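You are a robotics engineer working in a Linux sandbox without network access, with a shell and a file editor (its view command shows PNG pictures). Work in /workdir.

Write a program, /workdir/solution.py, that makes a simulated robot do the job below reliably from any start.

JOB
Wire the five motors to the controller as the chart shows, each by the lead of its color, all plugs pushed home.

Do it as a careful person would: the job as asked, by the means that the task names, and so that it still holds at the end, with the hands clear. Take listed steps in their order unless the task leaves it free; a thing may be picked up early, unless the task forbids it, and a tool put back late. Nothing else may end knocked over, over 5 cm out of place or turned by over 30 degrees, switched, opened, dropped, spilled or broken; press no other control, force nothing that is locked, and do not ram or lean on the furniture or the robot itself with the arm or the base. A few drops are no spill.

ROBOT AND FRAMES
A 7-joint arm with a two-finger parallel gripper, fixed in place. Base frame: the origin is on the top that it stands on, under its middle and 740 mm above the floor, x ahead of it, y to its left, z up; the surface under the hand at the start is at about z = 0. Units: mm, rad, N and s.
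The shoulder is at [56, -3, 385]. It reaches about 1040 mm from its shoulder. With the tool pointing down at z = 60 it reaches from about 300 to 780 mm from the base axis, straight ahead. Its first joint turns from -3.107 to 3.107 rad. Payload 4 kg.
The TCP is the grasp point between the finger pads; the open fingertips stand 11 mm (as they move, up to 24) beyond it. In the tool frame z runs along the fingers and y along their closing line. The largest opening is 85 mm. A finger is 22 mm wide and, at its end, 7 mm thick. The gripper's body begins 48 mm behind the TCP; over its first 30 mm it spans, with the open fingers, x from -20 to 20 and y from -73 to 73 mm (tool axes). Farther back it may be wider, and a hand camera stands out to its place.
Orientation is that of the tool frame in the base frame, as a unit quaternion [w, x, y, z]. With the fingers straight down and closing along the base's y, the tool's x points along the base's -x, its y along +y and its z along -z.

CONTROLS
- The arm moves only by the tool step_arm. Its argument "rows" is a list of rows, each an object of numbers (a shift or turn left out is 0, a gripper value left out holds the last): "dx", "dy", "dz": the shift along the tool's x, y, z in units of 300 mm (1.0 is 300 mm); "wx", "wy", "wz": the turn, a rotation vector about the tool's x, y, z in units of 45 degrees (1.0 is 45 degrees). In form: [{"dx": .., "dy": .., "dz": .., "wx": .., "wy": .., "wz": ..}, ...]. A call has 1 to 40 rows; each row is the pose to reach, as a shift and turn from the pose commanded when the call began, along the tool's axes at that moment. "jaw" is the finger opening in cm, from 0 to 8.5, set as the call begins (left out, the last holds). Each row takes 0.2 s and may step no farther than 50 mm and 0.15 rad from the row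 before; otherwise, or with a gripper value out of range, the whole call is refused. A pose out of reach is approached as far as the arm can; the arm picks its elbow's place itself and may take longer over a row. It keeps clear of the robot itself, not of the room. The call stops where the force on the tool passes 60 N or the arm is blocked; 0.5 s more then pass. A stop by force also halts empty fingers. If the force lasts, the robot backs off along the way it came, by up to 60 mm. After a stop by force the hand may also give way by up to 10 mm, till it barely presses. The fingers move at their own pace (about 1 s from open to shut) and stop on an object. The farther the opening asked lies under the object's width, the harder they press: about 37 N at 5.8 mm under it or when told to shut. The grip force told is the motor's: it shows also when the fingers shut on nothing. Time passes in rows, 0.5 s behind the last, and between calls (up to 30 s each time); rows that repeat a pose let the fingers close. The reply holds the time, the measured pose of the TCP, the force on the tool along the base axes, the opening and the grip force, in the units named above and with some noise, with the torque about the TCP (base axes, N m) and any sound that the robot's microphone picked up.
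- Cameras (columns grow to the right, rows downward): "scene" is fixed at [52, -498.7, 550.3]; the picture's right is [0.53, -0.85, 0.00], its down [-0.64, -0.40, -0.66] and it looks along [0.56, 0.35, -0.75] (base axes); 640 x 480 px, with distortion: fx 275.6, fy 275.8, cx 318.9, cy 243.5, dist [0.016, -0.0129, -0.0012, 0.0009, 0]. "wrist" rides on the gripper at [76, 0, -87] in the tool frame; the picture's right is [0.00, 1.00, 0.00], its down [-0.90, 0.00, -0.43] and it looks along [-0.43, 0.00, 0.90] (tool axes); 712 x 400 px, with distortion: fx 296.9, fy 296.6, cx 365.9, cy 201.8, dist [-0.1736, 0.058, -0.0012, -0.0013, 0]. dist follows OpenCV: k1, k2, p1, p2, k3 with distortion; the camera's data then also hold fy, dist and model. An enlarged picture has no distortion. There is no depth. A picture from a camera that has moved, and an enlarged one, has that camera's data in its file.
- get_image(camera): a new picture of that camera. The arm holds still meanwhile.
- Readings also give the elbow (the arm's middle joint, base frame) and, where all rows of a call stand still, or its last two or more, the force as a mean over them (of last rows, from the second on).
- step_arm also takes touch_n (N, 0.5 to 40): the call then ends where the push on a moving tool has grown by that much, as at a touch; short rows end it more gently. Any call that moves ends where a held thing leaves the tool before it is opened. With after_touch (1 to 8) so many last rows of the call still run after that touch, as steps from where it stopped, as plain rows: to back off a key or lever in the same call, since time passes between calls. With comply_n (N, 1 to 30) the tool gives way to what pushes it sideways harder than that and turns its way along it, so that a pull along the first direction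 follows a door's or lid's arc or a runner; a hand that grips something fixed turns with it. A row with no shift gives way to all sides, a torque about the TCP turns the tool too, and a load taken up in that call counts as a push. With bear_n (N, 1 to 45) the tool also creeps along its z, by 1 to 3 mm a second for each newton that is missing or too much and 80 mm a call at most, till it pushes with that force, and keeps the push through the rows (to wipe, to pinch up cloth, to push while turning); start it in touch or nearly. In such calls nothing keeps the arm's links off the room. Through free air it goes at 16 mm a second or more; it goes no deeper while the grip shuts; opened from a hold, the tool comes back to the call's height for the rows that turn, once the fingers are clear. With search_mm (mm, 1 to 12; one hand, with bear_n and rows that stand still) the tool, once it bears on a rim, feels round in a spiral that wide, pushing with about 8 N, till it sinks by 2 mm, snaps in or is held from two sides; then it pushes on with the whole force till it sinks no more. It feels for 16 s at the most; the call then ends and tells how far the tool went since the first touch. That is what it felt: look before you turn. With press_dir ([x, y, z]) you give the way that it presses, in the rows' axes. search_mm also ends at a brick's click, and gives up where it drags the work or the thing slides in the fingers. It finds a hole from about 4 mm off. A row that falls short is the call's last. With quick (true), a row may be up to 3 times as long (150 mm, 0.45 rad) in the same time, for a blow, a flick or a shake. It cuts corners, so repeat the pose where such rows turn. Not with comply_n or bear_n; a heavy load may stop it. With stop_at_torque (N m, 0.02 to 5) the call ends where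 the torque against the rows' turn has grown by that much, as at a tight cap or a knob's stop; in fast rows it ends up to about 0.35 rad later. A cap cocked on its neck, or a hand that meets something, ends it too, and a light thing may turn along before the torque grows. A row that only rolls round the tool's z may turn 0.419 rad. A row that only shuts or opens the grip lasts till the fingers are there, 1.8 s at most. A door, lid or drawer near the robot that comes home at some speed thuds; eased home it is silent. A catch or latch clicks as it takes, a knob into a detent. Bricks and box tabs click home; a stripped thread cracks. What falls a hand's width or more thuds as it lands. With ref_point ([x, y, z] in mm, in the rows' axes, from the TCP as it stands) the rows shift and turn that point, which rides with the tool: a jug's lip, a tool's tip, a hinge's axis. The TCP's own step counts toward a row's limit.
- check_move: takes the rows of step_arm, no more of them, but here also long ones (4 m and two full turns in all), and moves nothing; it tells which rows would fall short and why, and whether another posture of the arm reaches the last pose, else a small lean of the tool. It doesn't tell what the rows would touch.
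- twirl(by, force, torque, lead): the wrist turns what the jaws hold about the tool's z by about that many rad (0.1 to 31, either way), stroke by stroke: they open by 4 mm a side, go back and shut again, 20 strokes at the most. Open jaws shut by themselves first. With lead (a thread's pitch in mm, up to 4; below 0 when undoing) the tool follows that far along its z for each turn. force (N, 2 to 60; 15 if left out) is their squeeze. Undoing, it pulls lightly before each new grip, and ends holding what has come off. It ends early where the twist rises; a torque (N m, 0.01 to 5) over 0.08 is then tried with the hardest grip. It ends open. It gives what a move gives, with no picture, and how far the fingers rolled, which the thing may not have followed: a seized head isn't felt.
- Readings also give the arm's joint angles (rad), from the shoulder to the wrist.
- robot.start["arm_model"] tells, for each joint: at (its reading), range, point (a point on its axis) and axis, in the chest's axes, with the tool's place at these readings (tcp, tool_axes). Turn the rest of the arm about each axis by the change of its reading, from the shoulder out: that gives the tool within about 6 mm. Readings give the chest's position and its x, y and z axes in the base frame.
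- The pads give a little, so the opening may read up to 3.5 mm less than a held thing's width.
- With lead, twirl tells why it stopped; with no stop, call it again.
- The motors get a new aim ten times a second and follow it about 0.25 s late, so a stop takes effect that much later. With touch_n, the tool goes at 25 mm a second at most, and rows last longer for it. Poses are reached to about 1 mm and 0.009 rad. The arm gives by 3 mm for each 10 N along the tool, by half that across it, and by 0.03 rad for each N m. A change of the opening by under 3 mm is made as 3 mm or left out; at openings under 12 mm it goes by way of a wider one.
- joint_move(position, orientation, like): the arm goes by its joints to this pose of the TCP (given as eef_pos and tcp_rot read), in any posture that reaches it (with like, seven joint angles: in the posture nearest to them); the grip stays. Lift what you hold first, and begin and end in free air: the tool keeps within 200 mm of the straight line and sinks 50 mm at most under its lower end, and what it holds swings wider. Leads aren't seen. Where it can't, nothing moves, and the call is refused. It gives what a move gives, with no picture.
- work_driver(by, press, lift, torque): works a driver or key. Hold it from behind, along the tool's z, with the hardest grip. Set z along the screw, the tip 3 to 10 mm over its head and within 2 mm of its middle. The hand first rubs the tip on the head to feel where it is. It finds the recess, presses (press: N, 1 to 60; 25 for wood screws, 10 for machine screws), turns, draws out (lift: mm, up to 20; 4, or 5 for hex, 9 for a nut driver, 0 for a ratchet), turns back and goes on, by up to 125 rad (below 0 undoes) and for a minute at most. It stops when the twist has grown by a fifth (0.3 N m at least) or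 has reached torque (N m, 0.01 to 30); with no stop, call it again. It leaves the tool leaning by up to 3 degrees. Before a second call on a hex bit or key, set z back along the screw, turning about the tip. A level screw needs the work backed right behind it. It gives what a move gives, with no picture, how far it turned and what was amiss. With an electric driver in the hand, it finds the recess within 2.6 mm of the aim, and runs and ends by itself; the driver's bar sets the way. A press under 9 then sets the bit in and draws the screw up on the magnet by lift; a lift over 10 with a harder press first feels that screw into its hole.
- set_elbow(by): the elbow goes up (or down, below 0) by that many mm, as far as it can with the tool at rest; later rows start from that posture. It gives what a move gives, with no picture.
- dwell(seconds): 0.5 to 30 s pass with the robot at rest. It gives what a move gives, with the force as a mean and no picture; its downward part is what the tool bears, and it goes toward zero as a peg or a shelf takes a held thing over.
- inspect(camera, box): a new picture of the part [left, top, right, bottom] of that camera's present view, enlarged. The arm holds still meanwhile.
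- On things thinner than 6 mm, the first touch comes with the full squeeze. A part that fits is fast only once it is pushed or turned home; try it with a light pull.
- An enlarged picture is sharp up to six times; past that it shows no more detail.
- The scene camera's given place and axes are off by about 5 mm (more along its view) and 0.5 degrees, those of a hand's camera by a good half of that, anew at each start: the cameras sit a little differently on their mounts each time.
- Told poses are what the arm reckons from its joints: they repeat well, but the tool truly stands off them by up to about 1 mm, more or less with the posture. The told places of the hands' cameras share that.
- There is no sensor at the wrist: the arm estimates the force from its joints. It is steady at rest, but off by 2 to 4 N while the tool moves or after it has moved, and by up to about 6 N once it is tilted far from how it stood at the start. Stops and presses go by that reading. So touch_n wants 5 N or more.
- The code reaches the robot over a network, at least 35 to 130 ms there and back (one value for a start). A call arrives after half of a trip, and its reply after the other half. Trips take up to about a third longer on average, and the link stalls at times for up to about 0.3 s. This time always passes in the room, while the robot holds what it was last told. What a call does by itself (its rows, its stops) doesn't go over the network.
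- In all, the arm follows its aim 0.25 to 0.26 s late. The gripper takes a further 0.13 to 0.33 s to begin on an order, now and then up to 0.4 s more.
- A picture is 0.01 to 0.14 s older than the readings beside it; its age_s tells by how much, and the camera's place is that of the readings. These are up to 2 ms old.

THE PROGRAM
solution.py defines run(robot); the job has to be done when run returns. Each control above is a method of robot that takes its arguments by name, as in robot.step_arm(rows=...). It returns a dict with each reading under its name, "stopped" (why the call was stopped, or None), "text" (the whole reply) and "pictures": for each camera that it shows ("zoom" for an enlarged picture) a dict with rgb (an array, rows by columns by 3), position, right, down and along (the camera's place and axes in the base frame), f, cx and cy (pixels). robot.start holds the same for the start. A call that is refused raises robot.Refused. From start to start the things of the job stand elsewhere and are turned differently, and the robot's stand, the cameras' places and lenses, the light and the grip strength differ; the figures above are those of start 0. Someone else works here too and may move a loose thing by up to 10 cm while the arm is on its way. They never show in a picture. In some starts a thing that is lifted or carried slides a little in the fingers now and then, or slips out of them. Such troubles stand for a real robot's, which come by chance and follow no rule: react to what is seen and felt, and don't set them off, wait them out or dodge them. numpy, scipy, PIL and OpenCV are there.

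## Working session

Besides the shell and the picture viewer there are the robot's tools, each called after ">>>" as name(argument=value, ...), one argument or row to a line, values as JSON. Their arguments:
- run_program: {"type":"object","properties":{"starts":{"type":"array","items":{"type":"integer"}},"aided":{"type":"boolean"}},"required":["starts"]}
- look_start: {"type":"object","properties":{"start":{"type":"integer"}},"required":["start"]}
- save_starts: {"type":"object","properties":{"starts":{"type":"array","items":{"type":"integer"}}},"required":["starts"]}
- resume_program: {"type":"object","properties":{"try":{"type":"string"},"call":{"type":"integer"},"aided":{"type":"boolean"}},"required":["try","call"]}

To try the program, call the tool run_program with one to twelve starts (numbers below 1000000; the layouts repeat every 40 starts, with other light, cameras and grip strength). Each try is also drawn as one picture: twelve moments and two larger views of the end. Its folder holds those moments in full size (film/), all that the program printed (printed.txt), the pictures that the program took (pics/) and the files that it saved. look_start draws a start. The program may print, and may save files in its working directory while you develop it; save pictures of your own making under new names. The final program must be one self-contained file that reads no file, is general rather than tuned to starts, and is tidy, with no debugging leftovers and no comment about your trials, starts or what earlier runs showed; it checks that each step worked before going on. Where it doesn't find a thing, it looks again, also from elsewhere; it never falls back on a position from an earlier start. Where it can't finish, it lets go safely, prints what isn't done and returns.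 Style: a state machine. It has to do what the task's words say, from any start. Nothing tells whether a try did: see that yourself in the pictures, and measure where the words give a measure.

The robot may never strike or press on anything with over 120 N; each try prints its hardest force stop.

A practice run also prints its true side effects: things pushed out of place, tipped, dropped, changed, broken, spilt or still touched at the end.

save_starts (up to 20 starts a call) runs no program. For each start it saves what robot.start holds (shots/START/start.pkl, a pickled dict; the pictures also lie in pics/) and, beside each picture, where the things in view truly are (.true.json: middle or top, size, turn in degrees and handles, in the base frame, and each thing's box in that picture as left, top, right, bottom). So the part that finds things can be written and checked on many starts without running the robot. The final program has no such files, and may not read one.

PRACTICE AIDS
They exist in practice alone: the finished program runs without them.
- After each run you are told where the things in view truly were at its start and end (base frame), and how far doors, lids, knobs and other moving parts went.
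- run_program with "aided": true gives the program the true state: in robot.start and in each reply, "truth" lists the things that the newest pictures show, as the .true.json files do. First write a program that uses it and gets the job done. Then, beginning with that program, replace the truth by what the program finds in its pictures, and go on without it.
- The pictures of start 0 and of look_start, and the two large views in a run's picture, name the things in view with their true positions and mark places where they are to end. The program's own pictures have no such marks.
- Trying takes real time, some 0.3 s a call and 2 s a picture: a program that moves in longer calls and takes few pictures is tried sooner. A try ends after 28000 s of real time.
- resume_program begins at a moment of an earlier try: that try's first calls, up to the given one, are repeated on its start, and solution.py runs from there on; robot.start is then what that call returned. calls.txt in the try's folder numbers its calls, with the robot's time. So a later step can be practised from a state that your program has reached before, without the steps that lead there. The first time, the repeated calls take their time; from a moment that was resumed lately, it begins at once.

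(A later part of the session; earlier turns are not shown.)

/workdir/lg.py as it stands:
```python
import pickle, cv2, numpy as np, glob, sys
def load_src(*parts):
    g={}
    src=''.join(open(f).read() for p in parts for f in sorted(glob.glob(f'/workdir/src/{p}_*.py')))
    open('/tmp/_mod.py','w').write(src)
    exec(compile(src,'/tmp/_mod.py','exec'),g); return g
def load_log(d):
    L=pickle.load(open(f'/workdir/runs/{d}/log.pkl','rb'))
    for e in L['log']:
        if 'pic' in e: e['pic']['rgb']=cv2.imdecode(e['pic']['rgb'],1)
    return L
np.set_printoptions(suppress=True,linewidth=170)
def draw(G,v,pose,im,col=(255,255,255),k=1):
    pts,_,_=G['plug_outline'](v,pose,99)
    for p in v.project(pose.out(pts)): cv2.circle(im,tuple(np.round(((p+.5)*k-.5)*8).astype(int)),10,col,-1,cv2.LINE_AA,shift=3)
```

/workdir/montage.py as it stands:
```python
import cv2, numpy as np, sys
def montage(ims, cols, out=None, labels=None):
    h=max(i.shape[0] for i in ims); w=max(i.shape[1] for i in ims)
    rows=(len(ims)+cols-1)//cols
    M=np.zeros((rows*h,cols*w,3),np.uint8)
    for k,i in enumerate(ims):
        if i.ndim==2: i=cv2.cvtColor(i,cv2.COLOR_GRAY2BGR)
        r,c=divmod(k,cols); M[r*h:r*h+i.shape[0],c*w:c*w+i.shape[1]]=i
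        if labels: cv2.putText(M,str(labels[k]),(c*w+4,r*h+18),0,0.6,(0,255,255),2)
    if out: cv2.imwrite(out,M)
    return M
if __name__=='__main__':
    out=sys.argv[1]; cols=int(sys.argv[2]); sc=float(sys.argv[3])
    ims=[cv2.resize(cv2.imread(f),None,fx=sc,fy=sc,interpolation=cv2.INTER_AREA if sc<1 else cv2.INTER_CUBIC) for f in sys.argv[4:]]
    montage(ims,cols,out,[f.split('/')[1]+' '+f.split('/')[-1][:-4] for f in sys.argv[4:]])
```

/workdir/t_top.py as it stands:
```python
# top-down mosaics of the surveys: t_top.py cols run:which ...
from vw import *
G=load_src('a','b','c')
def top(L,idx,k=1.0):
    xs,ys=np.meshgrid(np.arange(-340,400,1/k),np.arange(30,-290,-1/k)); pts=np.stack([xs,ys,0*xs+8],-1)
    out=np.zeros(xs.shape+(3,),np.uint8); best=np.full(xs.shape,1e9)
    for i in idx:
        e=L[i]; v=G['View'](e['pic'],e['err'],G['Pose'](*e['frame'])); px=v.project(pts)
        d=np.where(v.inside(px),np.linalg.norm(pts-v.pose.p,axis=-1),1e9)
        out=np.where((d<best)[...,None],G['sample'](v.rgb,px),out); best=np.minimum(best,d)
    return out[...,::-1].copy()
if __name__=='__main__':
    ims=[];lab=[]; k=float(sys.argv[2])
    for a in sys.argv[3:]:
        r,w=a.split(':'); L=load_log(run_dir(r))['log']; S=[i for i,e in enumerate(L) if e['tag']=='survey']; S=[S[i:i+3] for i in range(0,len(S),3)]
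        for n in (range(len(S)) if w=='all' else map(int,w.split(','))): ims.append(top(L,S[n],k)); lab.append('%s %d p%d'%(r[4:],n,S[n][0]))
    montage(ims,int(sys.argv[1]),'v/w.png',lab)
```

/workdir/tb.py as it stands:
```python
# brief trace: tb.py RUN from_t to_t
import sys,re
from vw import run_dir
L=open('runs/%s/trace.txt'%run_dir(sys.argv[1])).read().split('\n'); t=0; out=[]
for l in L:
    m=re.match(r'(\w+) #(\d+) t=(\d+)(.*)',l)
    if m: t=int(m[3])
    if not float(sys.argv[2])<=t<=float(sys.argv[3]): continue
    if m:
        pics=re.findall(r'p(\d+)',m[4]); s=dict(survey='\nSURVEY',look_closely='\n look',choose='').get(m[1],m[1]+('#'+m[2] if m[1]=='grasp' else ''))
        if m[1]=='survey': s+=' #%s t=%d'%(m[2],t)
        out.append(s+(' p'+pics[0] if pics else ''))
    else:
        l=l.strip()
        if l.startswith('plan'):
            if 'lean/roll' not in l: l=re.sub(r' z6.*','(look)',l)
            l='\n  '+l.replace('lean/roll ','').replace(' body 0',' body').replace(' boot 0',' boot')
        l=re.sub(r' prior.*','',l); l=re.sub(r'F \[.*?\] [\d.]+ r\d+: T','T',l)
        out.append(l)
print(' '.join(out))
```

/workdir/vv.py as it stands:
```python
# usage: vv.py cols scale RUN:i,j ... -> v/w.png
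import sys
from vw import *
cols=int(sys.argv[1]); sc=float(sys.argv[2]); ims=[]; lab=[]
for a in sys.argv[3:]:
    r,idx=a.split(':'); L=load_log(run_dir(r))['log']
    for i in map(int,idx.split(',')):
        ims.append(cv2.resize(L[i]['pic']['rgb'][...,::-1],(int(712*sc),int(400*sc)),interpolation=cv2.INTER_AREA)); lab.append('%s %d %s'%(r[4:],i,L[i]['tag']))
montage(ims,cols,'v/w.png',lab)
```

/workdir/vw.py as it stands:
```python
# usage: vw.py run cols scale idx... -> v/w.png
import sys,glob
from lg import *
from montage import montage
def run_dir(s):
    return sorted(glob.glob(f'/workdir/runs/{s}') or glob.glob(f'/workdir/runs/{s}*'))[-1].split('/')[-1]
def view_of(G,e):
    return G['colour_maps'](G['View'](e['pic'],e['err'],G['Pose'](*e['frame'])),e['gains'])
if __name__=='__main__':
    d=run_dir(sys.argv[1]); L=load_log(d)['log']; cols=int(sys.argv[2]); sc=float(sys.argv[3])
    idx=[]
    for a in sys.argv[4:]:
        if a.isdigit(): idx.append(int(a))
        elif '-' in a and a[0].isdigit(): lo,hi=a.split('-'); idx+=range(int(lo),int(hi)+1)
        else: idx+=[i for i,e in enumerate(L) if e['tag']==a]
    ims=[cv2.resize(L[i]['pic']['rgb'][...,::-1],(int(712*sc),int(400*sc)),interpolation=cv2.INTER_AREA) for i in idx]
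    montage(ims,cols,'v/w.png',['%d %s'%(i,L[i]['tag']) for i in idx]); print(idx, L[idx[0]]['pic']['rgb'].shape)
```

View /workdir/v/w.png

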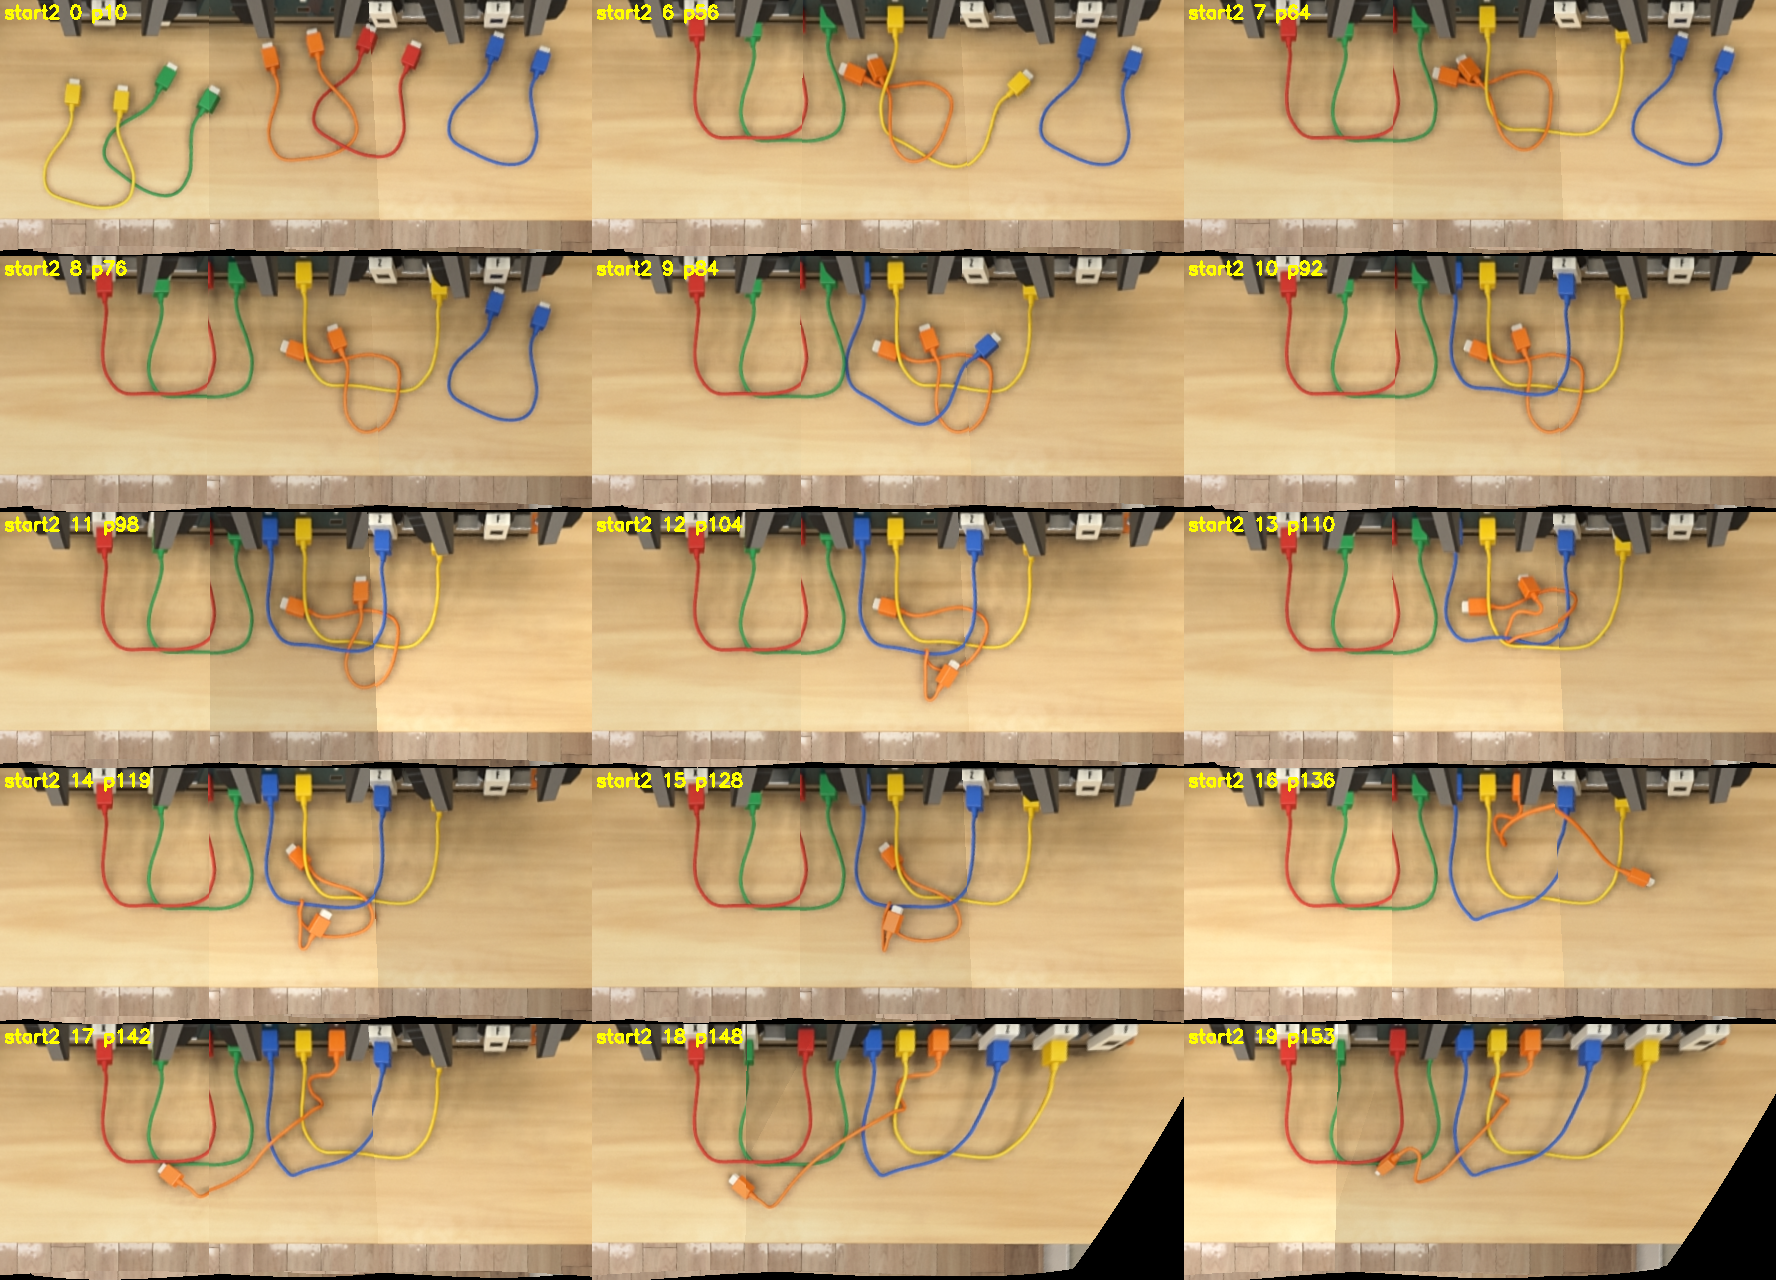

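```bash
cd /workdir && python tb.py 021_start14 520 1400 | grep -v '^ look\|SURVEY' | sed 's/#[0-9]* \[[^]]*\] T//g; s/snag [0-9.]* //; s/lift lay_down//' | cut -c1-190; python t_top.py 4 0.62 021_start14:9,10,11,12,13,14,15,16,17,18,19,20,21,22,23,24
```

```text
 
  plan o[117 -77]64 z6 p0 r0 cov0 sock 9 boot cost 2.1 [-0 -17] tip -0 reach 550 grasp#268  jaw 7.6 lift p81 carry line_up p82 socket [-0.4 0.4 0.6] push press 7N/-6.3 19N/-6.1 25N/-1.0 26N/
  plan y[-357 20]65 z6 p-3 r0 cov0 sock 3 boot cost 18.8 [-0 17] tip -0 reach 271 lay [168 -120] -139 
  plan y[-304 -7]66 z6 p-2 r0 cov0 sock 3 body cost 20.4 [24 -0] tip -0 reach 272 lay [168 -120] -139 
  plan y[-304 -7]62 z6 p0 r0 cov2 sock None cord 47 cost 22.9 [29 0] tip -0 reach 337 grasp#305  jaw 2.4  rest [-115 -132 3] hd 89  
  plan y[-256 -33]114 z6 p-2 r1 cov0 sock 3 body cost 15.6 [15 0] tip 0 reach 358 lay [168 -120] -139 
  plan y[-257 -32]113 z6 p0 r0 cov0 sock 3 body cost 15.1 [17 0] tip 0 reach 366 lay [168 -120] -139 grasp#328  jaw 18.0 lift p98 held [-5.1 -0.1 23.0][0.0 16.4 -0.0] 0.99 18.0 carry line_up
  plan y[185 -72]67(look) 
  plan y[184 -73]67 z8 p-11 r0 cov0 sock None body cost 5.3 [2 -0] tip 2 reach 711 grasp#358 jaw 18.0  rest [80 -175 9] hd -4 
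  plan y[83 -176]13 z6 p-3 r-1 cov0 sock 8 boot cost 1.8 [-0 -9] tip -0 reach 597 
  plan y[82 -176]12 z7 p-5 r2 cov0 sock None body cost 5.2 [-5 -0] tip -0 reach 671 grasp#381 jaw 18.0  rest [-25 -175 6] hd -175 
  plan y[-14 -137]-173(look) 
  plan y[-14 -137]-174 z8 p-11 r-1 cov3 sock None body cost 6.0 [-40 -0] tip 0 reach 395 grasp#405  jaw 18.0  rest [-115 -85 8] hd 153 
  plan y[-89 -88]150 z6 p-2 r0 cov0 sock 8 boot cost 4.2 [-0 -17] tip -0 reach 483 
  plan y[-92 -88]144 z9 p-16 r0 cov12 sock None body cost 5.0 [-17 0] tip 0 reach 368 grasp#428  jaw 18.0  rest [-130 -100 7] hd 153 
  plan y[-93 -93]147(look) 
  plan y[-95 -94]143 z9 p-15 r0 cov13 sock None body cost 8.0 [-15 0] tip 0 reach 375 grasp#451  jaw 18.0  rest [-115 -70 7] hd 121 
  plan y[-97 -73]132(look) 
  plan y[-99 -75]129 z9 p-15 r0 cov3 sock None body cost 5.3 [-1 -0] tip 3 reach 442 grasp#474 jaw 18.0  rest [-115 -100 8] hd 153 
  plan y[-97 -96]154 z6 p-3 r-2 cov0 sock 8 boot cost 3.8 [-0 -17] tip -0 reach 487 
  plan y[-99 -97]150 z9 p-15 r0 cov11 sock None cord 47 cost 7.7 [-14 0] tip 12 reach 417 grasp#497 jaw 2.8  rest [-90 -110 9] hd 121 
  plan y[-81 -90]144 z6 p-1 r0 cov0 sock 8 boot cost 4.3 [-0 -17] tip 0 reach 479 
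  plan y[-84 -91]138 z9 p-14 r-1 cov8 sock None cord 86 cost 8.2 [-0 0] tip 5 reach 544 grasp#520 jaw 2.4  rest [60 -168 9] hd -175 
  plan y[-16 -151]-168 z6 p-4 r-3 cov0 sock 8 boot cost 1.9 [-0 -9] tip -0 reach 602 
  plan y[-15 -152]-168 z8 p-9 r0 cov7 sock None body cost 5.0 [-10 -0] tip 0 reach 509 grasp#543  jaw 18.0  rest [-40 -175 6] hd -175 
  plan y[-35 -166]-166(look) 
  plan y[-35 -167]-166 z8 p-9 r0 cov18 sock None body cost 5.0 [-9 0] tip 0 reach 504 grasp#566  jaw 18.0  rest [-115 -85 7] hd 153 
  plan y[-80 -89]-169(look) 
  plan y[-83 -91]179 z11 p-31 r-1 cov12 sock None cord 41 cost 7.3 [-0 0] tip 22 reach 494 grasp#589 jaw 3.2  rest [-79 -103 9] hd 153 
  plan y[-89 -93]142 z6 p0 r-1 cov0 sock 8 boot cost 3.9 [-0 -17] tip -0 reach 472 
  plan y[-91 -93]141 z7 p-4 r-2 cov5 sock None boot cost 7.6 [-31 -16] tip -0 reach 310 grasp#612  jaw 6.8  rest [-115 -70 8] hd 121 
  plan y[-87 -102]148(look) 
  plan y[-88 -102]146 z9 p-4 r-13 cov2 sock None cord 47 cost 7.8 [-14 0] tip 5 reach 431 grasp#635 jaw 2.4  rest [-73 -106 8] hd 153 
  plan y[-95 -81]135 z6 p-2 r0 cov0 sock 8 boot cost 1.8 [-0 -9] tip -0 reach 457 
  plan y[-96 -81]136 z7 p-3 r0 cov1 sock 8 boot cost 3.4 [-0 -17] tip -0 reach 448 grasp#658  jaw 8.0 lift p184 carry line_up p185 socket [-0.1 0.4 0.6] push press 9N/-6.3 19N/-4.2 28N/-0.1 
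```

View /workdir/v/w.png

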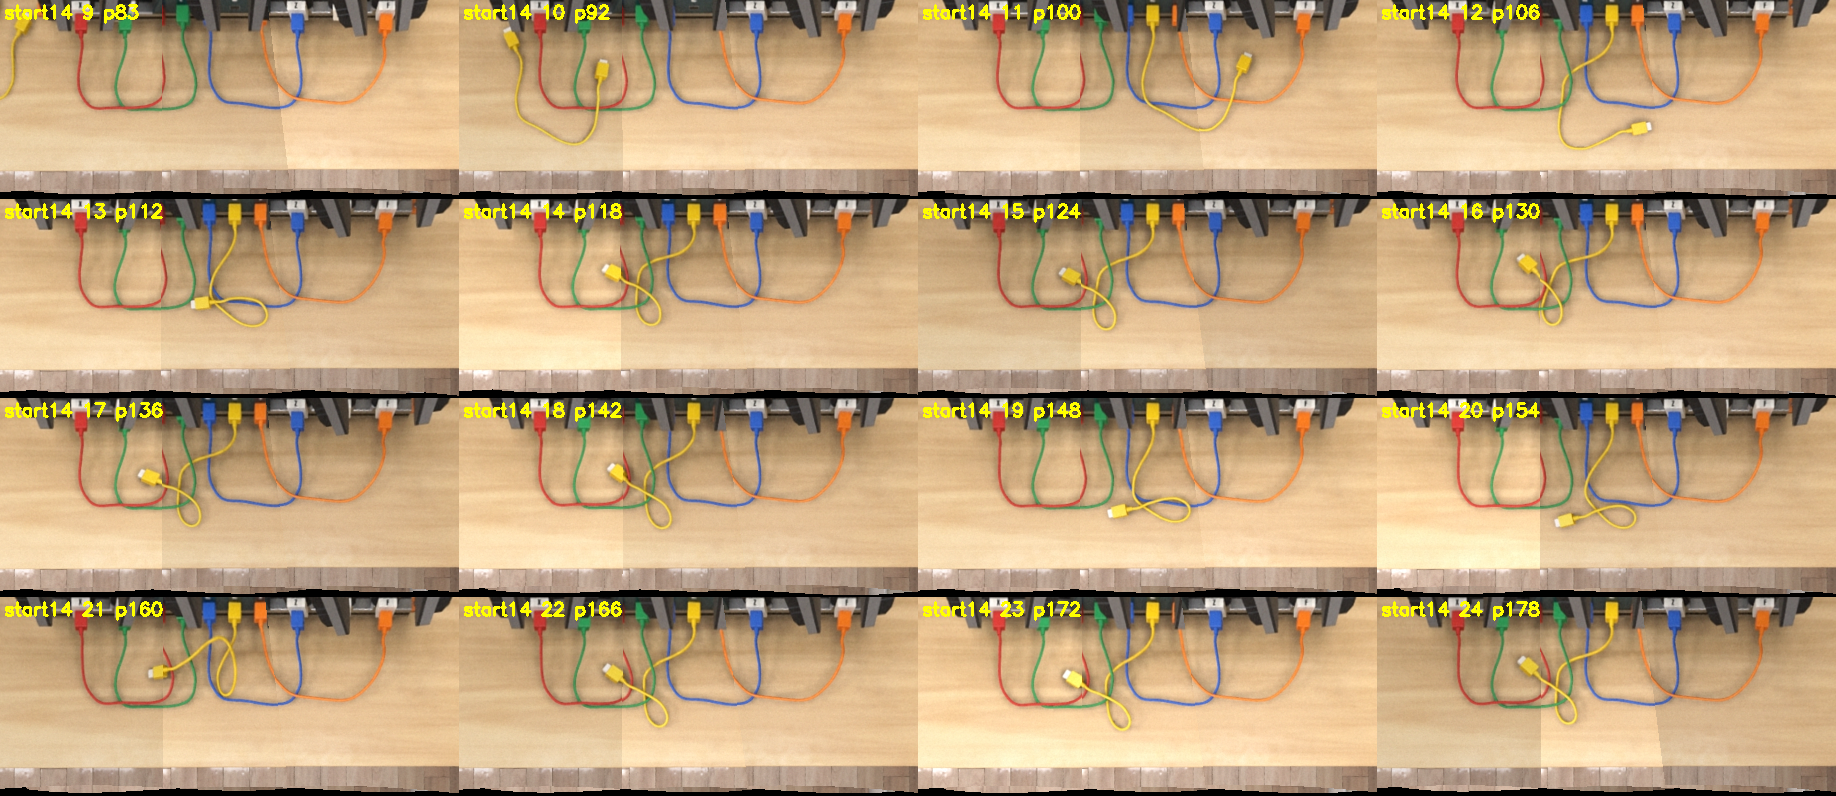

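```bash
cd /workdir && python vv.py 2 1.0 021_start14:81,82,184,185 && grep -h "boot" runs/021*/trace.txt | grep -c plan; for s in 24 18 21; do python tb.py 021_start$s 0 2000 | grep "line_up.*lay_down\|lift p[0-9]* held.*[0-9] lay_down" | cut -c1-420; done
```

```text
58
  plan y[-269 -75]113 z6 p0 r0 cov0 sock 8 body cost 13.7 [17 0] tip 0 snag 0.0 reach 278 lay [10 -149] 20 grasp#210 #214 [-263.6 -84.1 26.5] T jaw 17.9 lift p64 held [-5.0 1.0 23.7][0.1 16.7 -0.1] 0.96 17.9 carry #220 SHORT ow 24 (row 24: joint 1 at its end (1 is at the shoulder); short by 9.0 mm and 0.07 rad) line_up p65 #221 SHORT ow 2 (row 2: joint 1 at its end (1 is at the shoulder); short by 10.0 mm and 0.017 r
  plan o[33 -32]99 z6 p0 r0 cov0 sock 4 body cost 13.5 [9 0] tip 0 snag 0.0 reach 496 lay [276 -149] 159 grasp#175 #179 [32.8 -39.1 25.2] T jaw 18.0 lift p54 held [-4.8 0.2 20.4][0.1 7.7 -0.4] 0.94 18.0 carry #185 SHORT ow 1 (row 1: the arm would meet the robot's body; short by 8.0 mm and 0.0 rad) line_up p55 #186 SHORT ow 1 (row 1: the arm would meet the robot's body; short by 12.0 mm and 0.035 rad) lay_down rest [2
  plan o[51 -147]-122 z8 p-10 r-1 cov0 sock 4 body cost 1.1 [7 -0] tip 4 snag 0.2 reach 471 grasp#301 jaw 18.3 lift p89 held [-3.5 -0.4 21.2][-0.1 16.1 0.5] 0.27 18.3 lay_down rest [80 -70 7] hd 26 
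  plan r[183 -182]51 z7 p0 r0 cov0 sock 0 body cost 13.8 [8 0] tip 0 snag 0.0 reach 667 lay [-206 -120] -40 grasp#89 #93 [179.3 -187.5 25.8] T jaw 18.1 lift p32 held [-1.2 0.5 19.0][0.5 7.4 -0.1] 0.78 18.1 carry line_up p33 held [-1.3 -0.2 18.8][0.3 6.0 -0.3] 0.87 18.1 socket [0.3 0.1 0.2] push press 22N/-8.8 23N/-8.8 30N/-8.5 32N/-7.9 28N/-7.1 32N/-8.0 36N/-6.1 3N/-5.9 jaw 18.1 line_up p34 held [-0.6 -0.2 18.7][-0.2
  plan y[-285 -49]66 z6 p0 r0 cov4 sock 8 body cost 17.8 [26 0] tip -0 snag 3.8 reach 263 lay [10 -149] 20 grasp#251 #255 [-289.6 -61.6 26.6] T jaw 18.1 lift p76 held [-2.9 0.4 24.4][-0.1 26.1 0.3] 1.00 18.1 carry #261 SHORT ow 18 (row 18: joint 1 at its end (1 is at the shoulder); short by 5.0 mm and 0.035 rad) line_up p77 #262 SHORT ow 1 (row 1: joint 1 at its end (1 is at the shoulder); short by 7.0 mm and 0.035 r
  plan b[341 -63]54 z6 p-1 r1 cov0 sock 2 boot cost 20.1 [-0 -17] tip -0 snag 0.0 reach 712 lay [130 -120] -139 grasp#424 #428 [320.4 -81.6 26.3] T jaw 8.0 lift p122 carry #434 SHORT ow 14 (row 14: joint 1 at its end (1 is at the shoulder); short by 6.0 mm and 0.07 rad) line_up p123 lay_down rest [140 -70 7] hd 90 
```

View /workdir/v/w.png

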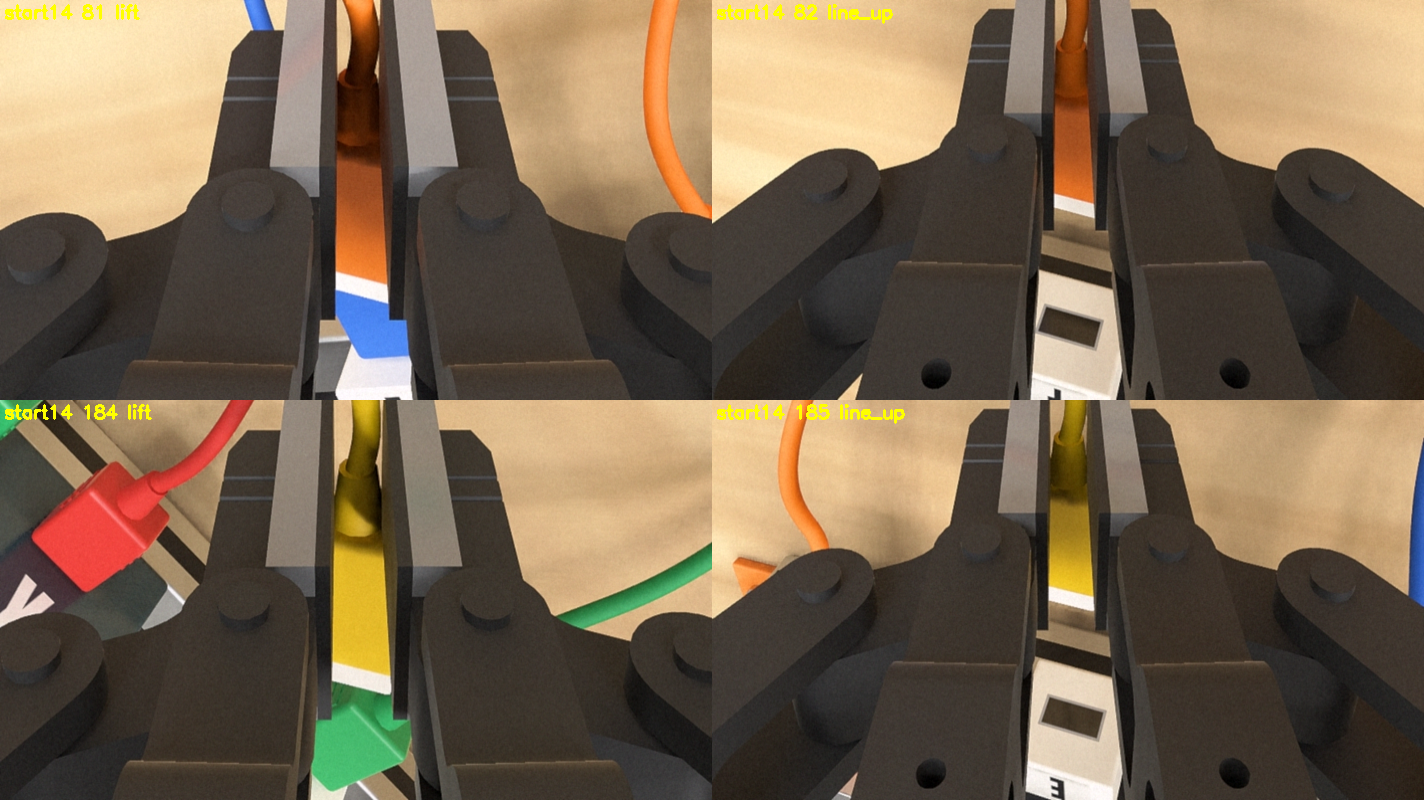

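```bash
cd /workdir && cat > t_j.py <<'E'
import sys
from vw import *
np.set_printoptions(precision=2,suppress=True,linewidth=200)
J=load_log(run_dir(sys.argv[1]))['J']
for r in J:
    if int(sys.argv[2])<=r[0]<=int(sys.argv[3]): print(int(r[0]),r[1:8],r[8:11].round(),r[11:].round())
E
python t_j.py 021_start24 200 226; echo; python t_j.py 021_start21 245 264; echo;  python t_j.py 021_start18 178 190; grep -c SHORT runs/021*/trace.txt; python - <<'E'
import pickle,numpy as np
np.set_printoptions(precision=2,suppress=True,linewidth=200)
s=pickle.load(open('/workdir/shots/0/start.pkl','rb')); m=s['arm_model']
for k in m: print(k,np.array(m[k]))
E
```

```text
201 [-0.51  0.58 -0.21  1.64  0.14  0.93 -1.33] [ 259. -117.  737.] [ 509. -173.  242.]
203 [-0.87  0.19 -0.21  2.29  0.06  0.67 -0.96] [105. -63. 798.] [ 269. -172.  243.]
205 [-1.33  0.71 -0.32  2.44 -0.11  0.34 -0.42] [ 119. -266.  705.] [ 200. -118.  114.]
207 [-1.13  1.01 -0.19  1.84 -0.07  1.1  -0.55] [ 206. -324.  609.] [ 232. -159.  104.]
209 [-0.62  0.92 -0.06  1.93  0.    0.98 -1.01] [ 329. -198.  640.] [ 262. -117.   99.]
211 [-1.03  0.77 -0.22  2.38  0.2   0.3  -0.52] [ 205. -253.  688.] [ 211. -134.   83.]
212 [-1.03  0.77 -0.22  2.38  0.2   0.3  -0.52] [ 205. -252.  688.] [ 211. -134.   83.]
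213 [-0.98  0.86 -0.17  2.41  0.21  0.17 -0.53] [ 234. -267.  660.] [ 208. -125.   55.]
214 [-0.94  0.96 -0.12  2.42  0.21  0.05 -0.53] [ 260. -281.  626.] [ 206. -118.   26.]
215 [-0.94  0.96 -0.13  2.42  0.21  0.05 -0.53] [ 259. -281.  626.] [ 206. -118.   27.]
216 [-1.02  0.76 -0.22  2.42  0.18  0.27 -0.52] [ 207. -249.  691.] [ 207. -122.   86.]
218 [-1.81 -0.36 -0.72  2.11 -0.23  1.3   0.01] [ 88. 148. 778.] [ 208. -132.  385.]
219 [-2.85 -0.77 -1.63  1.44 -0.78  1.63 -1.65] [341.  98. 682.] [ 478. -184.  385.]
220 [-3.06 -1.54 -1.48  1.01 -1.75  1.86 -0.83] [478.  47. 392.] [ 668. -127.  116.]
221 [-3.06 -1.56 -1.47  0.99 -1.78  1.87 -0.81] [479.  45. 382.] [ 669. -124.  105.]
223 [-3.06 -1.61 -1.47  1.01 -1.85  1.85 -0.68] [478.  47. 361.] [ 670. -115.   77.]
224 [-3.06 -1.61 -1.47  1.01 -1.85  1.85 -0.68] [478.  46. 361.] [ 670. -115.   78.]
225 [-3.06 -1.6  -1.58  1.   -1.77  1.78 -0.66] [478.  47. 366.] [ 670. -115.   57.]
226 [-3.06 -1.6  -1.58  1.   -1.77  1.78 -0.66] [478.  47. 366.] [ 670. -114.   57.]

246 [-1.48  0.8  -0.41  2.43 -0.17  0.34 -0.27] [  82. -298.  681.] [ 214. -106.  112.]
248 [-1.23  1.05 -0.28  1.85 -0.09  1.07 -0.5 ] [ 175. -345.  596.] [ 244. -146.  103.]
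250 [-0.72  0.9  -0.15  1.95 -0.03  0.93 -0.95] [ 303. -222.  647.] [ 276. -104.  103.]
252 [-1.44  0.87 -0.37  2.44 -0.22  0.19 -0.61] [  95. -320.  656.] [ 218. -121.   81.]
253 [-1.44  0.87 -0.37  2.44 -0.22  0.19 -0.61] [  95. -319.  657.] [ 219. -121.   81.]
254 [-1.41  0.99 -0.38  2.45 -0.23  0.05 -0.61] [ 111. -347.  618.] [ 225. -108.   53.]
255 [-1.39  1.1  -0.39  2.46 -0.23 -0.07 -0.6 ] [ 122. -369.  577.] [231. -97.  26.]
256 [-1.39  1.1  -0.39  2.46 -0.23 -0.07 -0.6 ] [ 123. -369.  578.] [232. -98.  27.]
257 [-1.46  0.85 -0.36  2.42 -0.21  0.23 -0.59] [  89. -314.  663.] [ 217. -132.   85.]
259 [-1.87 -0.35 -0.77  2.1  -0.26  1.3  -0.78] [ 96. 143. 779.] [ 215. -135.  385.]
260 [-2.94 -0.76 -1.84  1.26 -0.73  1.61 -1.83] [347.  71. 685.] [ 531. -184.  384.]
261 [-3.06 -1.43 -1.48  0.93 -1.64  1.86 -1.46] [475.  46. 438.] [ 679. -134.  176.]
262 [-3.06 -1.43 -1.48  0.93 -1.63  1.86 -1.45] [475.  46. 437.] [ 680. -133.  176.]
264 [-3.06 -1.43 -1.49  0.93 -1.64  1.86 -1.43] [475.  46. 436.] [ 680. -131.  173.]

178 [ 0.7   1.06  0.74  1.71  2.34 -0.69 -1.01] [347. 232. 586.] [545.  78.  54.]
179 [ 0.67  1.11  0.7   1.7   2.3  -0.65 -0.98] [362. 230. 566.] [547.  73.  25.]
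180 [ 0.67  1.11  0.7   1.7   2.3  -0.65 -0.98] [362. 230. 567.] [547.  73.  26.]
181 [ 0.72  1.01  0.79  1.71  2.37 -0.75 -1.02] [335. 232. 603.] [546.  75.  84.]
183 [ 0.81  0.61  1.    1.31  2.63 -1.48 -1.27] [236. 173. 726.] [546. 133. 386.]
184 [ 2.23  0.08  1.72  1.94  3.05 -1.21 -0.83] [ 46.  39. 804.] [304. 184. 385.]
185 [ 2.1   0.08  1.58  1.96  3.05 -1.18 -0.84] [ 50.  41. 804.] [305. 184. 374.]
186 [ 2.1   0.08  1.58  1.96  3.05 -1.18 -0.84] [ 50.  41. 804.] [305. 184. 374.]
188 [ 2.1   0.08  1.58  1.96  3.05 -1.18 -0.84] [ 50.  41. 804.] [305. 184. 374.]
189 [ 2.1   0.08  1.58  1.96  3.05 -1.18 -0.84] [ 50.  41. 804.] [305. 184. 374.]
190 [ 1.45  0.31  1.01  2.2   2.77 -0.8  -0.55] [ 85. 131. 784.] [305. 183. 255.]
runs/021_start14/trace.txt:0
runs/021_start15/trace.txt:0
runs/021_start16/trace.txt:0
runs/021_start17/trace.txt:0
runs/021_start18/trace.txt:4
runs/021_start19/trace.txt:0
runs/021_start2/trace.txt:10
runs/021_start20/trace.txt:0
runs/021_start21/trace.txt:51
runs/021_start24/trace.txt:7
runs/021_start5/trace.txt:0
runs/021_start7/trace.txt:0
at [-0.94  0.48  0.07  1.46 -0.03  1.21 -2.13]
range [[-3.05  3.05]
 [-2.2   2.2 ]
 [-3.05  3.05]
 [ 0.03  2.53]
 [-3.05  3.05]
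 [-2.04  2.04]
 [-3.05  3.05]]
point [[  60.     0.  -128.3]
 [  55.7   -3.2    0. ]
 [ 107.9  -85.2  186.7]
 [ 170.6 -160.   373.2]
 [ 279.6 -321.4  298.6]
 [ 332.5 -405.1  260.8]
 [ 332.7 -405.    93.4]]
axis [[ 0.    0.    1.  ]
 [ 0.81  0.59  0.  ]
 [-0.27  0.37 -0.89]
 [ 0.84  0.54 -0.03]
 [-0.5   0.79  0.36]
 [ 0.85  0.53  0.  ]
 [-0.    0.    1.  ]]
slides [False False False False False False False]
tcp [ 332.7 -405.   -48.7]
tool_axes [[-1. -0. -0.]
 [-0.  1. -0.]
 [ 0. -0. -1.]]
```

```bash
cd /workdir && cat > t_j2.py <<'E'
import sys,glob
from vw import *
np.set_printoptions(precision=2,suppress=True,linewidth=200)
for d in sorted(glob.glob('runs/%s*'%sys.argv[1])):
    J=load_log(d[5:])['J']; q=J[:,1:8]
    f=lambda m:(int(J[np.argmax(m),0]) if m.any() else '-',int(m.mean()*100))
    print(d[9:],'j2min %.2f'%q[:,1].min(),'j3>0.5',f(abs(q[:,2])>0.5),'j3>1',f(abs(q[:,2])>1),'j5>1.5',f(abs(q[:,4])>1.5),'j6min %.2f'%q[:,5].min(),'j6max %.2f'%q[:,5].max(),'j4max %.2f'%q[:,3].max(),'j7 %.2f'%abs(q[:,6]).max(),'end',q[-1,[2,4]])
E
python t_j2.py 021; grep -h JOINT runs/021*/trace.txt
```

```text
start14 j2min 0.08 j3>0.5 (15, 18) j3>1 ('-', 0) j5>1.5 ('-', 0) j6min -1.01 j6max 1.72 j4max 2.47 j7 2.73 end [-0.18  0.12]
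start15 j2min 0.02 j3>0.5 (15, 84) j3>1 (58, 36) j5>1.5 (84, 11) j6min -0.39 j6max 1.97 j4max 2.45 j7 3.06 end [-1.31  0.94]
start16 j2min -0.05 j3>0.5 (1, 7) j3>1 ('-', 0) j5>1.5 ('-', 0) j6min -0.28 j6max 1.62 j4max 2.45 j7 2.58 end [-0.2   0.12]
start17 j2min 0.31 j3>0.5 (15, 53) j3>1 (78, 25) j5>1.5 (100, 7) j6min -0.44 j6max 1.75 j4max 2.46 j7 3.06 end [-0.34  0.23]
start18 j2min 0.08 j3>0.5 (1, 68) j3>1 (99, 25) j5>1.5 (90, 57) j6min -1.83 j6max 1.61 j4max 2.49 j7 2.75 end [0.95 2.54]
start19 j2min -0.07 j3>0.5 (1, 2) j3>1 ('-', 0) j5>1.5 ('-', 0) j6min -0.30 j6max 1.76 j4max 2.49 j7 2.77 end [-0.15  0.09]
start2 j2min -0.12 j3>0.5 (1, 36) j3>1 (99, 9) j5>1.5 (516, 5) j6min -2.05 j6max 1.77 j4max 2.44 j7 3.07 end [-0.34  0.21]
start20 j2min 0.34 j3>0.5 (1, 44) j3>1 (230, 25) j5>1.5 (277, 3) j6min -0.59 j6max 1.76 j4max 2.43 j7 2.85 end [-1.22  0.93]
start21 j2min -1.70 j3>0.5 (15, 55) j3>1 (260, 51) j5>1.5 (261, 35) j6min -0.28 j6max 1.97 j4max 2.46 j7 2.70 end [-1.44 -1.17]
start24 j2min -1.61 j3>0.5 (15, 16) j3>1 (219, 4) j5>1.5 (220, 3) j6min -0.35 j6max 1.87 j4max 2.45 j7 2.48 end [-0.27  0.14]
start5 j2min -0.03 j3>0.5 (15, 16) j3>1 ('-', 0) j5>1.5 ('-', 0) j6min -0.42 j6max 1.53 j4max 2.48 j7 2.58 end [-0.43  0.25]
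start7 j2min -0.09 j3>0.5 (1, 27) j3>1 (1, 1) j5>1.5 (245, 2) j6min -0.25 j6max 1.74 j4max 2.49 j7 2.52 end [-0.82  0.53]
    JOINT [-3.04 -0.92 -1.51 1.21 -0.96 1.83 -0.37] -> [-0.47 0.48 0.02 1.24 -0.01 1.42 -1.08]
```

```bash
cd /workdir && cat > solution.py <<'E'
import numpy as np
def V(a,n=0): return '['+' '.join(('%.'+str(n)+'f')%x for x in np.ravel(a))+']'
def show(tag,r): print(tag,'t %.1f'%r['time_s'],V(r['joint angles'],2),V(r['elbow']),V(r['eef_pos'],1),V(r['tcp_rot'],3),V(r['ft_force'],1),r.get('stopped'))
def run(robot):
    r=robot.dwell(seconds=0.5); show('start',r)
    for by in (300,300):
        try:
            r=robot.set_elbow(by=by); show('elbow',r); print(r['text'][:200].replace('\n',' | '))
        except robot.Refused as e: print('refused',e)
    q=r['joint angles']; b=float(np.arctan2(r['eef_pos'][1],r['eef_pos'][0]-56))
    try:
        r=robot.joint_move(position=r['eef_pos'],orientation=r['tcp_rot'],like=[b,0.3,0,1.5,0,1.3,q[6]]); show('joint',r)
    except robot.Refused as e: print('refused',e)
E
grep -n "survey #" runs/021_start15/trace.txt | head -4;  python t_j.py 021_start15 50 90; python t_j.py 021_start18 84 100
```

```text
4:survey #21 t=25 p10 p11 p12
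23:survey #49 t=72 p18 p19 p20
42:survey #77 t=119 p26 p27 p28
61:survey #108 t=190 p34 p35 p36
50 [-0.91  0.41 -0.85  2.13  0.44  0.79 -1.79] [ 154. -133.  773.] [370. -76. 242.]
52 [-0.5   0.84 -0.72  1.32  0.56  1.19 -1.83] [ 329. -156.  669.] [610. -74. 244.]
54 [-0.3   1.09 -0.68  0.78  0.66  1.18 -1.74] [ 412. -117.  584.] [792. -69. 237.]
56 [ 0.36  0.73  0.43  2.45  0.73 -0.39 -2.37] [325.  95. 698.] [423.  13.  98.]
58 [-1.    1.13 -1.08  1.94  0.87  0.77 -2.04] [ 257. -324.  568.] [452. -26. 114.]
60 [-0.46  1.12 -0.89  1.6   0.81  1.18 -2.26] [ 393. -176.  572.] [479.  13.  99.]
62 [-0.65  1.01 -0.9   2.05  1.24  0.78 -2.11] [ 337. -220.  613.] [446. -22.  84.]
63 [-0.65  1.01 -0.9   2.05  1.24  0.78 -2.11] [ 337. -220.  613.] [446. -22.  84.]
64 [-0.62  1.08 -0.85  2.04  1.32  0.76 -2.17] [ 356. -220.  589.] [445. -21.  53.]
65 [-0.58  1.13 -0.78  2.04  1.42  0.7  -2.24] [ 371. -215.  570.] [446. -22.  24.]
66 [-0.58  1.13 -0.78  2.04  1.42  0.7  -2.24] [ 371. -215.  570.] [445. -22.  24.]
67 [-0.65  1.01 -0.9   2.05  1.23  0.78 -2.1 ] [ 338. -219.  613.] [445. -22.  83.]
69 [-0.6   0.91 -0.82  2.12  1.17  0.68 -2.62] [ 327. -191.  648.] [425. -18.  97.]
70 [-0.52  0.99 -0.72  2.12  1.33  0.61 -2.78] [ 361. -181.  617.] [424. -12.  53.]
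72 [-0.43  1.   -0.73  2.11  1.33  0.63 -2.87] [ 378. -153.  614.] [424.  25.  52.]
73 [-0.39  1.   -0.73  2.1   1.32  0.65 -2.9 ] [ 384. -139.  615.] [425.  32.  53.]
74 [-0.4   1.01 -0.73  2.11  1.33  0.62 -2.89] [ 382. -145.  613.] [425.  38.  52.]
75 [-0.38  1.   -0.72  2.1   1.32  0.63 -2.9 ] [ 384. -139.  615.] [425.  38.  52.]
76 [-0.39  1.   -0.73  2.11  1.32  0.63 -2.9 ] [ 383. -139.  616.] [425.  38.  53.]
77 [-0.47  0.88 -0.87  2.1   1.11  0.74 -2.73] [ 344. -152.  655.] [425.  39. 113.]
78 [-1.13  0.64 -1.29  2.13  0.77  0.97 -2.16] [ 157. -226.  726.] [371. -76. 243.]
80 [-0.62  0.97 -1.05  1.31  0.83  1.32 -1.99] [ 335. -207.  626.] [610. -75. 242.]
82 [-0.37  1.16 -0.97  0.78  0.95  1.26 -1.84] [ 415. -146.  557.] [792. -70. 236.]
84 [-0.55  1.07 -0.65  1.72  1.87  0.43 -2.98] [ 369. -198.  591.] [693. -86.  89.]
86 [-0.77  1.39 -1.18  1.08  0.9   1.03 -1.67] [ 349. -295.  466.] [ 718. -124.  110.]
88 [-0.26  1.42 -0.92  0.49  0.97  1.49 -1.7 ] [ 459. -114.  452.] [748. -85. 102.]
90 [-0.51  1.41 -1.01  0.71  0.89  1.28 -2.04] [ 418. -209.  456.] [ 740. -134.   84.]
84 [-0.15  0.41 -0.99  2.19  0.49  0.78  0.4 ] [218. -32. 774.] [301. 174. 242.]
86 [-0.25  1.05 -0.73  1.64  0.61  1.1   0.85] [411. -97. 596.] [442.  82.  98.]
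88 [ 0.22  0.9  -0.54  1.83  0.83  1.04  0.29] [381.  64. 649.] [415. 121. 114.]
90 [-0.03  0.73 -0.5   2.43  1.94  0.45 -0.69] [338. -14. 700.] [384.  82. 103.]
92 [ 0.07  0.85 -0.57  2.1   1.14  0.63  0.38] [373.  15. 666.] [406. 124.  86.]
93 [ 0.07  0.85 -0.57  2.1   1.14  0.63  0.38] [373.  15. 666.] [406. 124.  86.]
94 [ 0.1   0.91 -0.5   2.11  1.24  0.57  0.29] [389.  28. 646.] [407. 120.  56.]
95 [ 0.14  0.98 -0.42  2.1   1.35  0.51  0.19] [404.  42. 623.] [408. 115.  26.]
96 [ 0.14  0.97 -0.42  2.1   1.35  0.51  0.19] [404.  43. 623.] [409. 115.  26.]
97 [ 0.06  0.84 -0.56  2.11  1.13  0.62  0.4 ] [371.  12. 668.] [408. 118.  86.]
99 [-0.5   0.39 -1.19  1.71  0.38  1.29  1.15] [192. -83. 776.] [408. 133. 385.]
100 [ 0.06  0.95 -0.55  0.56  0.48  1.39  0.01] [399.  13. 634.] [786. 141. 383.]
```

>>> resume_program(
  try="021_start21",
  call=259,
)

```text
start 21: the program ran to its end; ended at 466 s after 4 calls; force stops 0; side effects: rig lead e b is still touched; picture: runs/022_start21/film.png
truly, at the start (base frame, mm): red motor lead middle [625.0, -268.0, 2.0]; red plug middle [656.0, -179.0, 6.0], turned -38.0 degrees; red plug middle [703.0, -216.0, 6.0], turned -38.0 degrees; green motor lead middle [333.0, -186.0, 3.0]; green plug middle [327.0, -92.0, 6.0], turned -15.0 degrees; green plug middle [385.0, -107.0, 6.0], turned -15.0 degrees; blue motor lead middle [834.0, -187.0, 3.0]; blue plug middle [861.0, -97.0, 6.0], turned -35.0 degrees; blue plug middle [910.0, -132.0, 6.0], turned -35.0 degrees; yellow motor lead middle [171.0, -156.0, 3.0]; yellow plug middle [179.0, -62.0, 6.0], turned -24.0 degrees; yellow plug middle [234.0, -87.0, 6.0], turned -24.0 degrees; orange motor lead middle [486.0, -232.0, 3.0]; orange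 plug middle [487.0, -138.0, 6.0], turned -19.0 degrees; orange plug middle [544.0, -158.0, 6.0], turned -19.0 degrees
truly, at the end (base frame, mm): red motor lead middle [378.0, -140.0, 18.0]; red plug middle [310.0, -59.0, 34.0], turned 1.0 degrees; red plug middle [444.0, -48.0, 35.0], turned -1.0 degrees; green motor lead middle [431.0, -140.0, 15.0]; green plug middle [375.0, -59.0, 34.0], turned 1.0 degrees; green plug middle [482.0, -48.0, 34.0], turned -1.0 degrees; blue motor lead middle [834.0, -187.0, 3.0]; blue plug middle [861.0, -97.0, 6.0], turned -35.0 degrees; blue plug middle [910.0, -132.0, 6.0], turned -35.0 degrees; yellow motor lead middle [204.0, -203.0, 246.0]; yellow plug middle [178.0, -200.0, 76.0], turned 151.0 degrees; yellow plug middle [216.0, -134.0, 361.0], turned -23.0 degrees; orange motor lead middle [694.0, -133.0, 15.0]; orange plug middle [596.0, -48.0, 34.0], turned 0.0 degrees; orange plug middle [795.0, -59.0, 35.0], turned -1.0 degrees
start t 464.6 [-1.87 -0.35 -0.77 2.10 -0.26 1.30 -0.78] [96 143 779] [215.4 -135.2 384.7] [0.003 -0.550 0.835 0.000] [0.7 -0.3 -1.7] None
elbow t 465.5 [-1.87 -0.35 -0.77 2.10 -0.26 1.30 -0.78] [96 143 779] [215.4 -135.2 384.7] [0.003 -0.550 0.835 0.000] [0.8 -0.2 -1.6] None
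time_s: 465.5 | eef_pos: [215.4, -135.2, 384.7] | tcp_rot: [0.003, -0.55, 0.835, 0.0] | ft_force: [0.8, -0.2, -1.6] | torque: [-0.03, -0.09, 0.04] | grip_width: 18.1 | grasp_force: 31.4 | joint angles: [-1.866, -0.
elbow t 466.4 [-1.87 -0.35 -0.77 2.10 -0.26 1.30 -0.78] [96 143 779] [215.4 -135.2 384.7] [0.003 -0.550 0.835 0.000] [0.9 -0.3 -1.8] None
time_s: 466.4 | eef_pos: [215.4, -135.2, 384.7] | tcp_rot: [0.003, -0.55, 0.835, 0.0] | ft_force: [0.9, -0.3, -1.8] | torque: [-0.05, -0.08, 0.04] | grip_width: 18.1 | grasp_force: 30.8 | joint angles: [-1.866, -0.
refused it found no way there; nothing moved
```

```bash
cd /workdir && cat > solution.py <<'E'
import numpy as np
def V(a,n=0): return '['+' '.join(('%.'+str(n)+'f')%x for x in np.ravel(a))+']'
def show(tag,r): print(tag,'t %.1f'%r['time_s'],V(r['joint angles'],2),V(r['elbow']),V(r['eef_pos'],1),r.get('stopped') or '')
def run(robot):
    r=robot.dwell(seconds=0.5); show('start',r)
    for by in (10,30,100,300,-60,300):
        try:
            r=robot.set_elbow(by=by); show('elbow %d'%by,r)
        except robot.Refused as e: print('refused',e)
    print(r['text'][330:].replace('\n',' | '))
    for k in range(2):
      q=r['joint angles']; b=float(np.arctan2(r['eef_pos'][1],r['eef_pos'][0]-56))
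      try:
        r=robot.joint_move(position=r['eef_pos'],orientation=r['tcp_rot'],like=[b,0.3,0,2.1,0,0.7,q[6]]); show('joint',r)
      except robot.Refused as e: print('refused',e)
      r=robot.set_elbow(by=-25); show('elbow',r)
E
```

```text
(no output)
```

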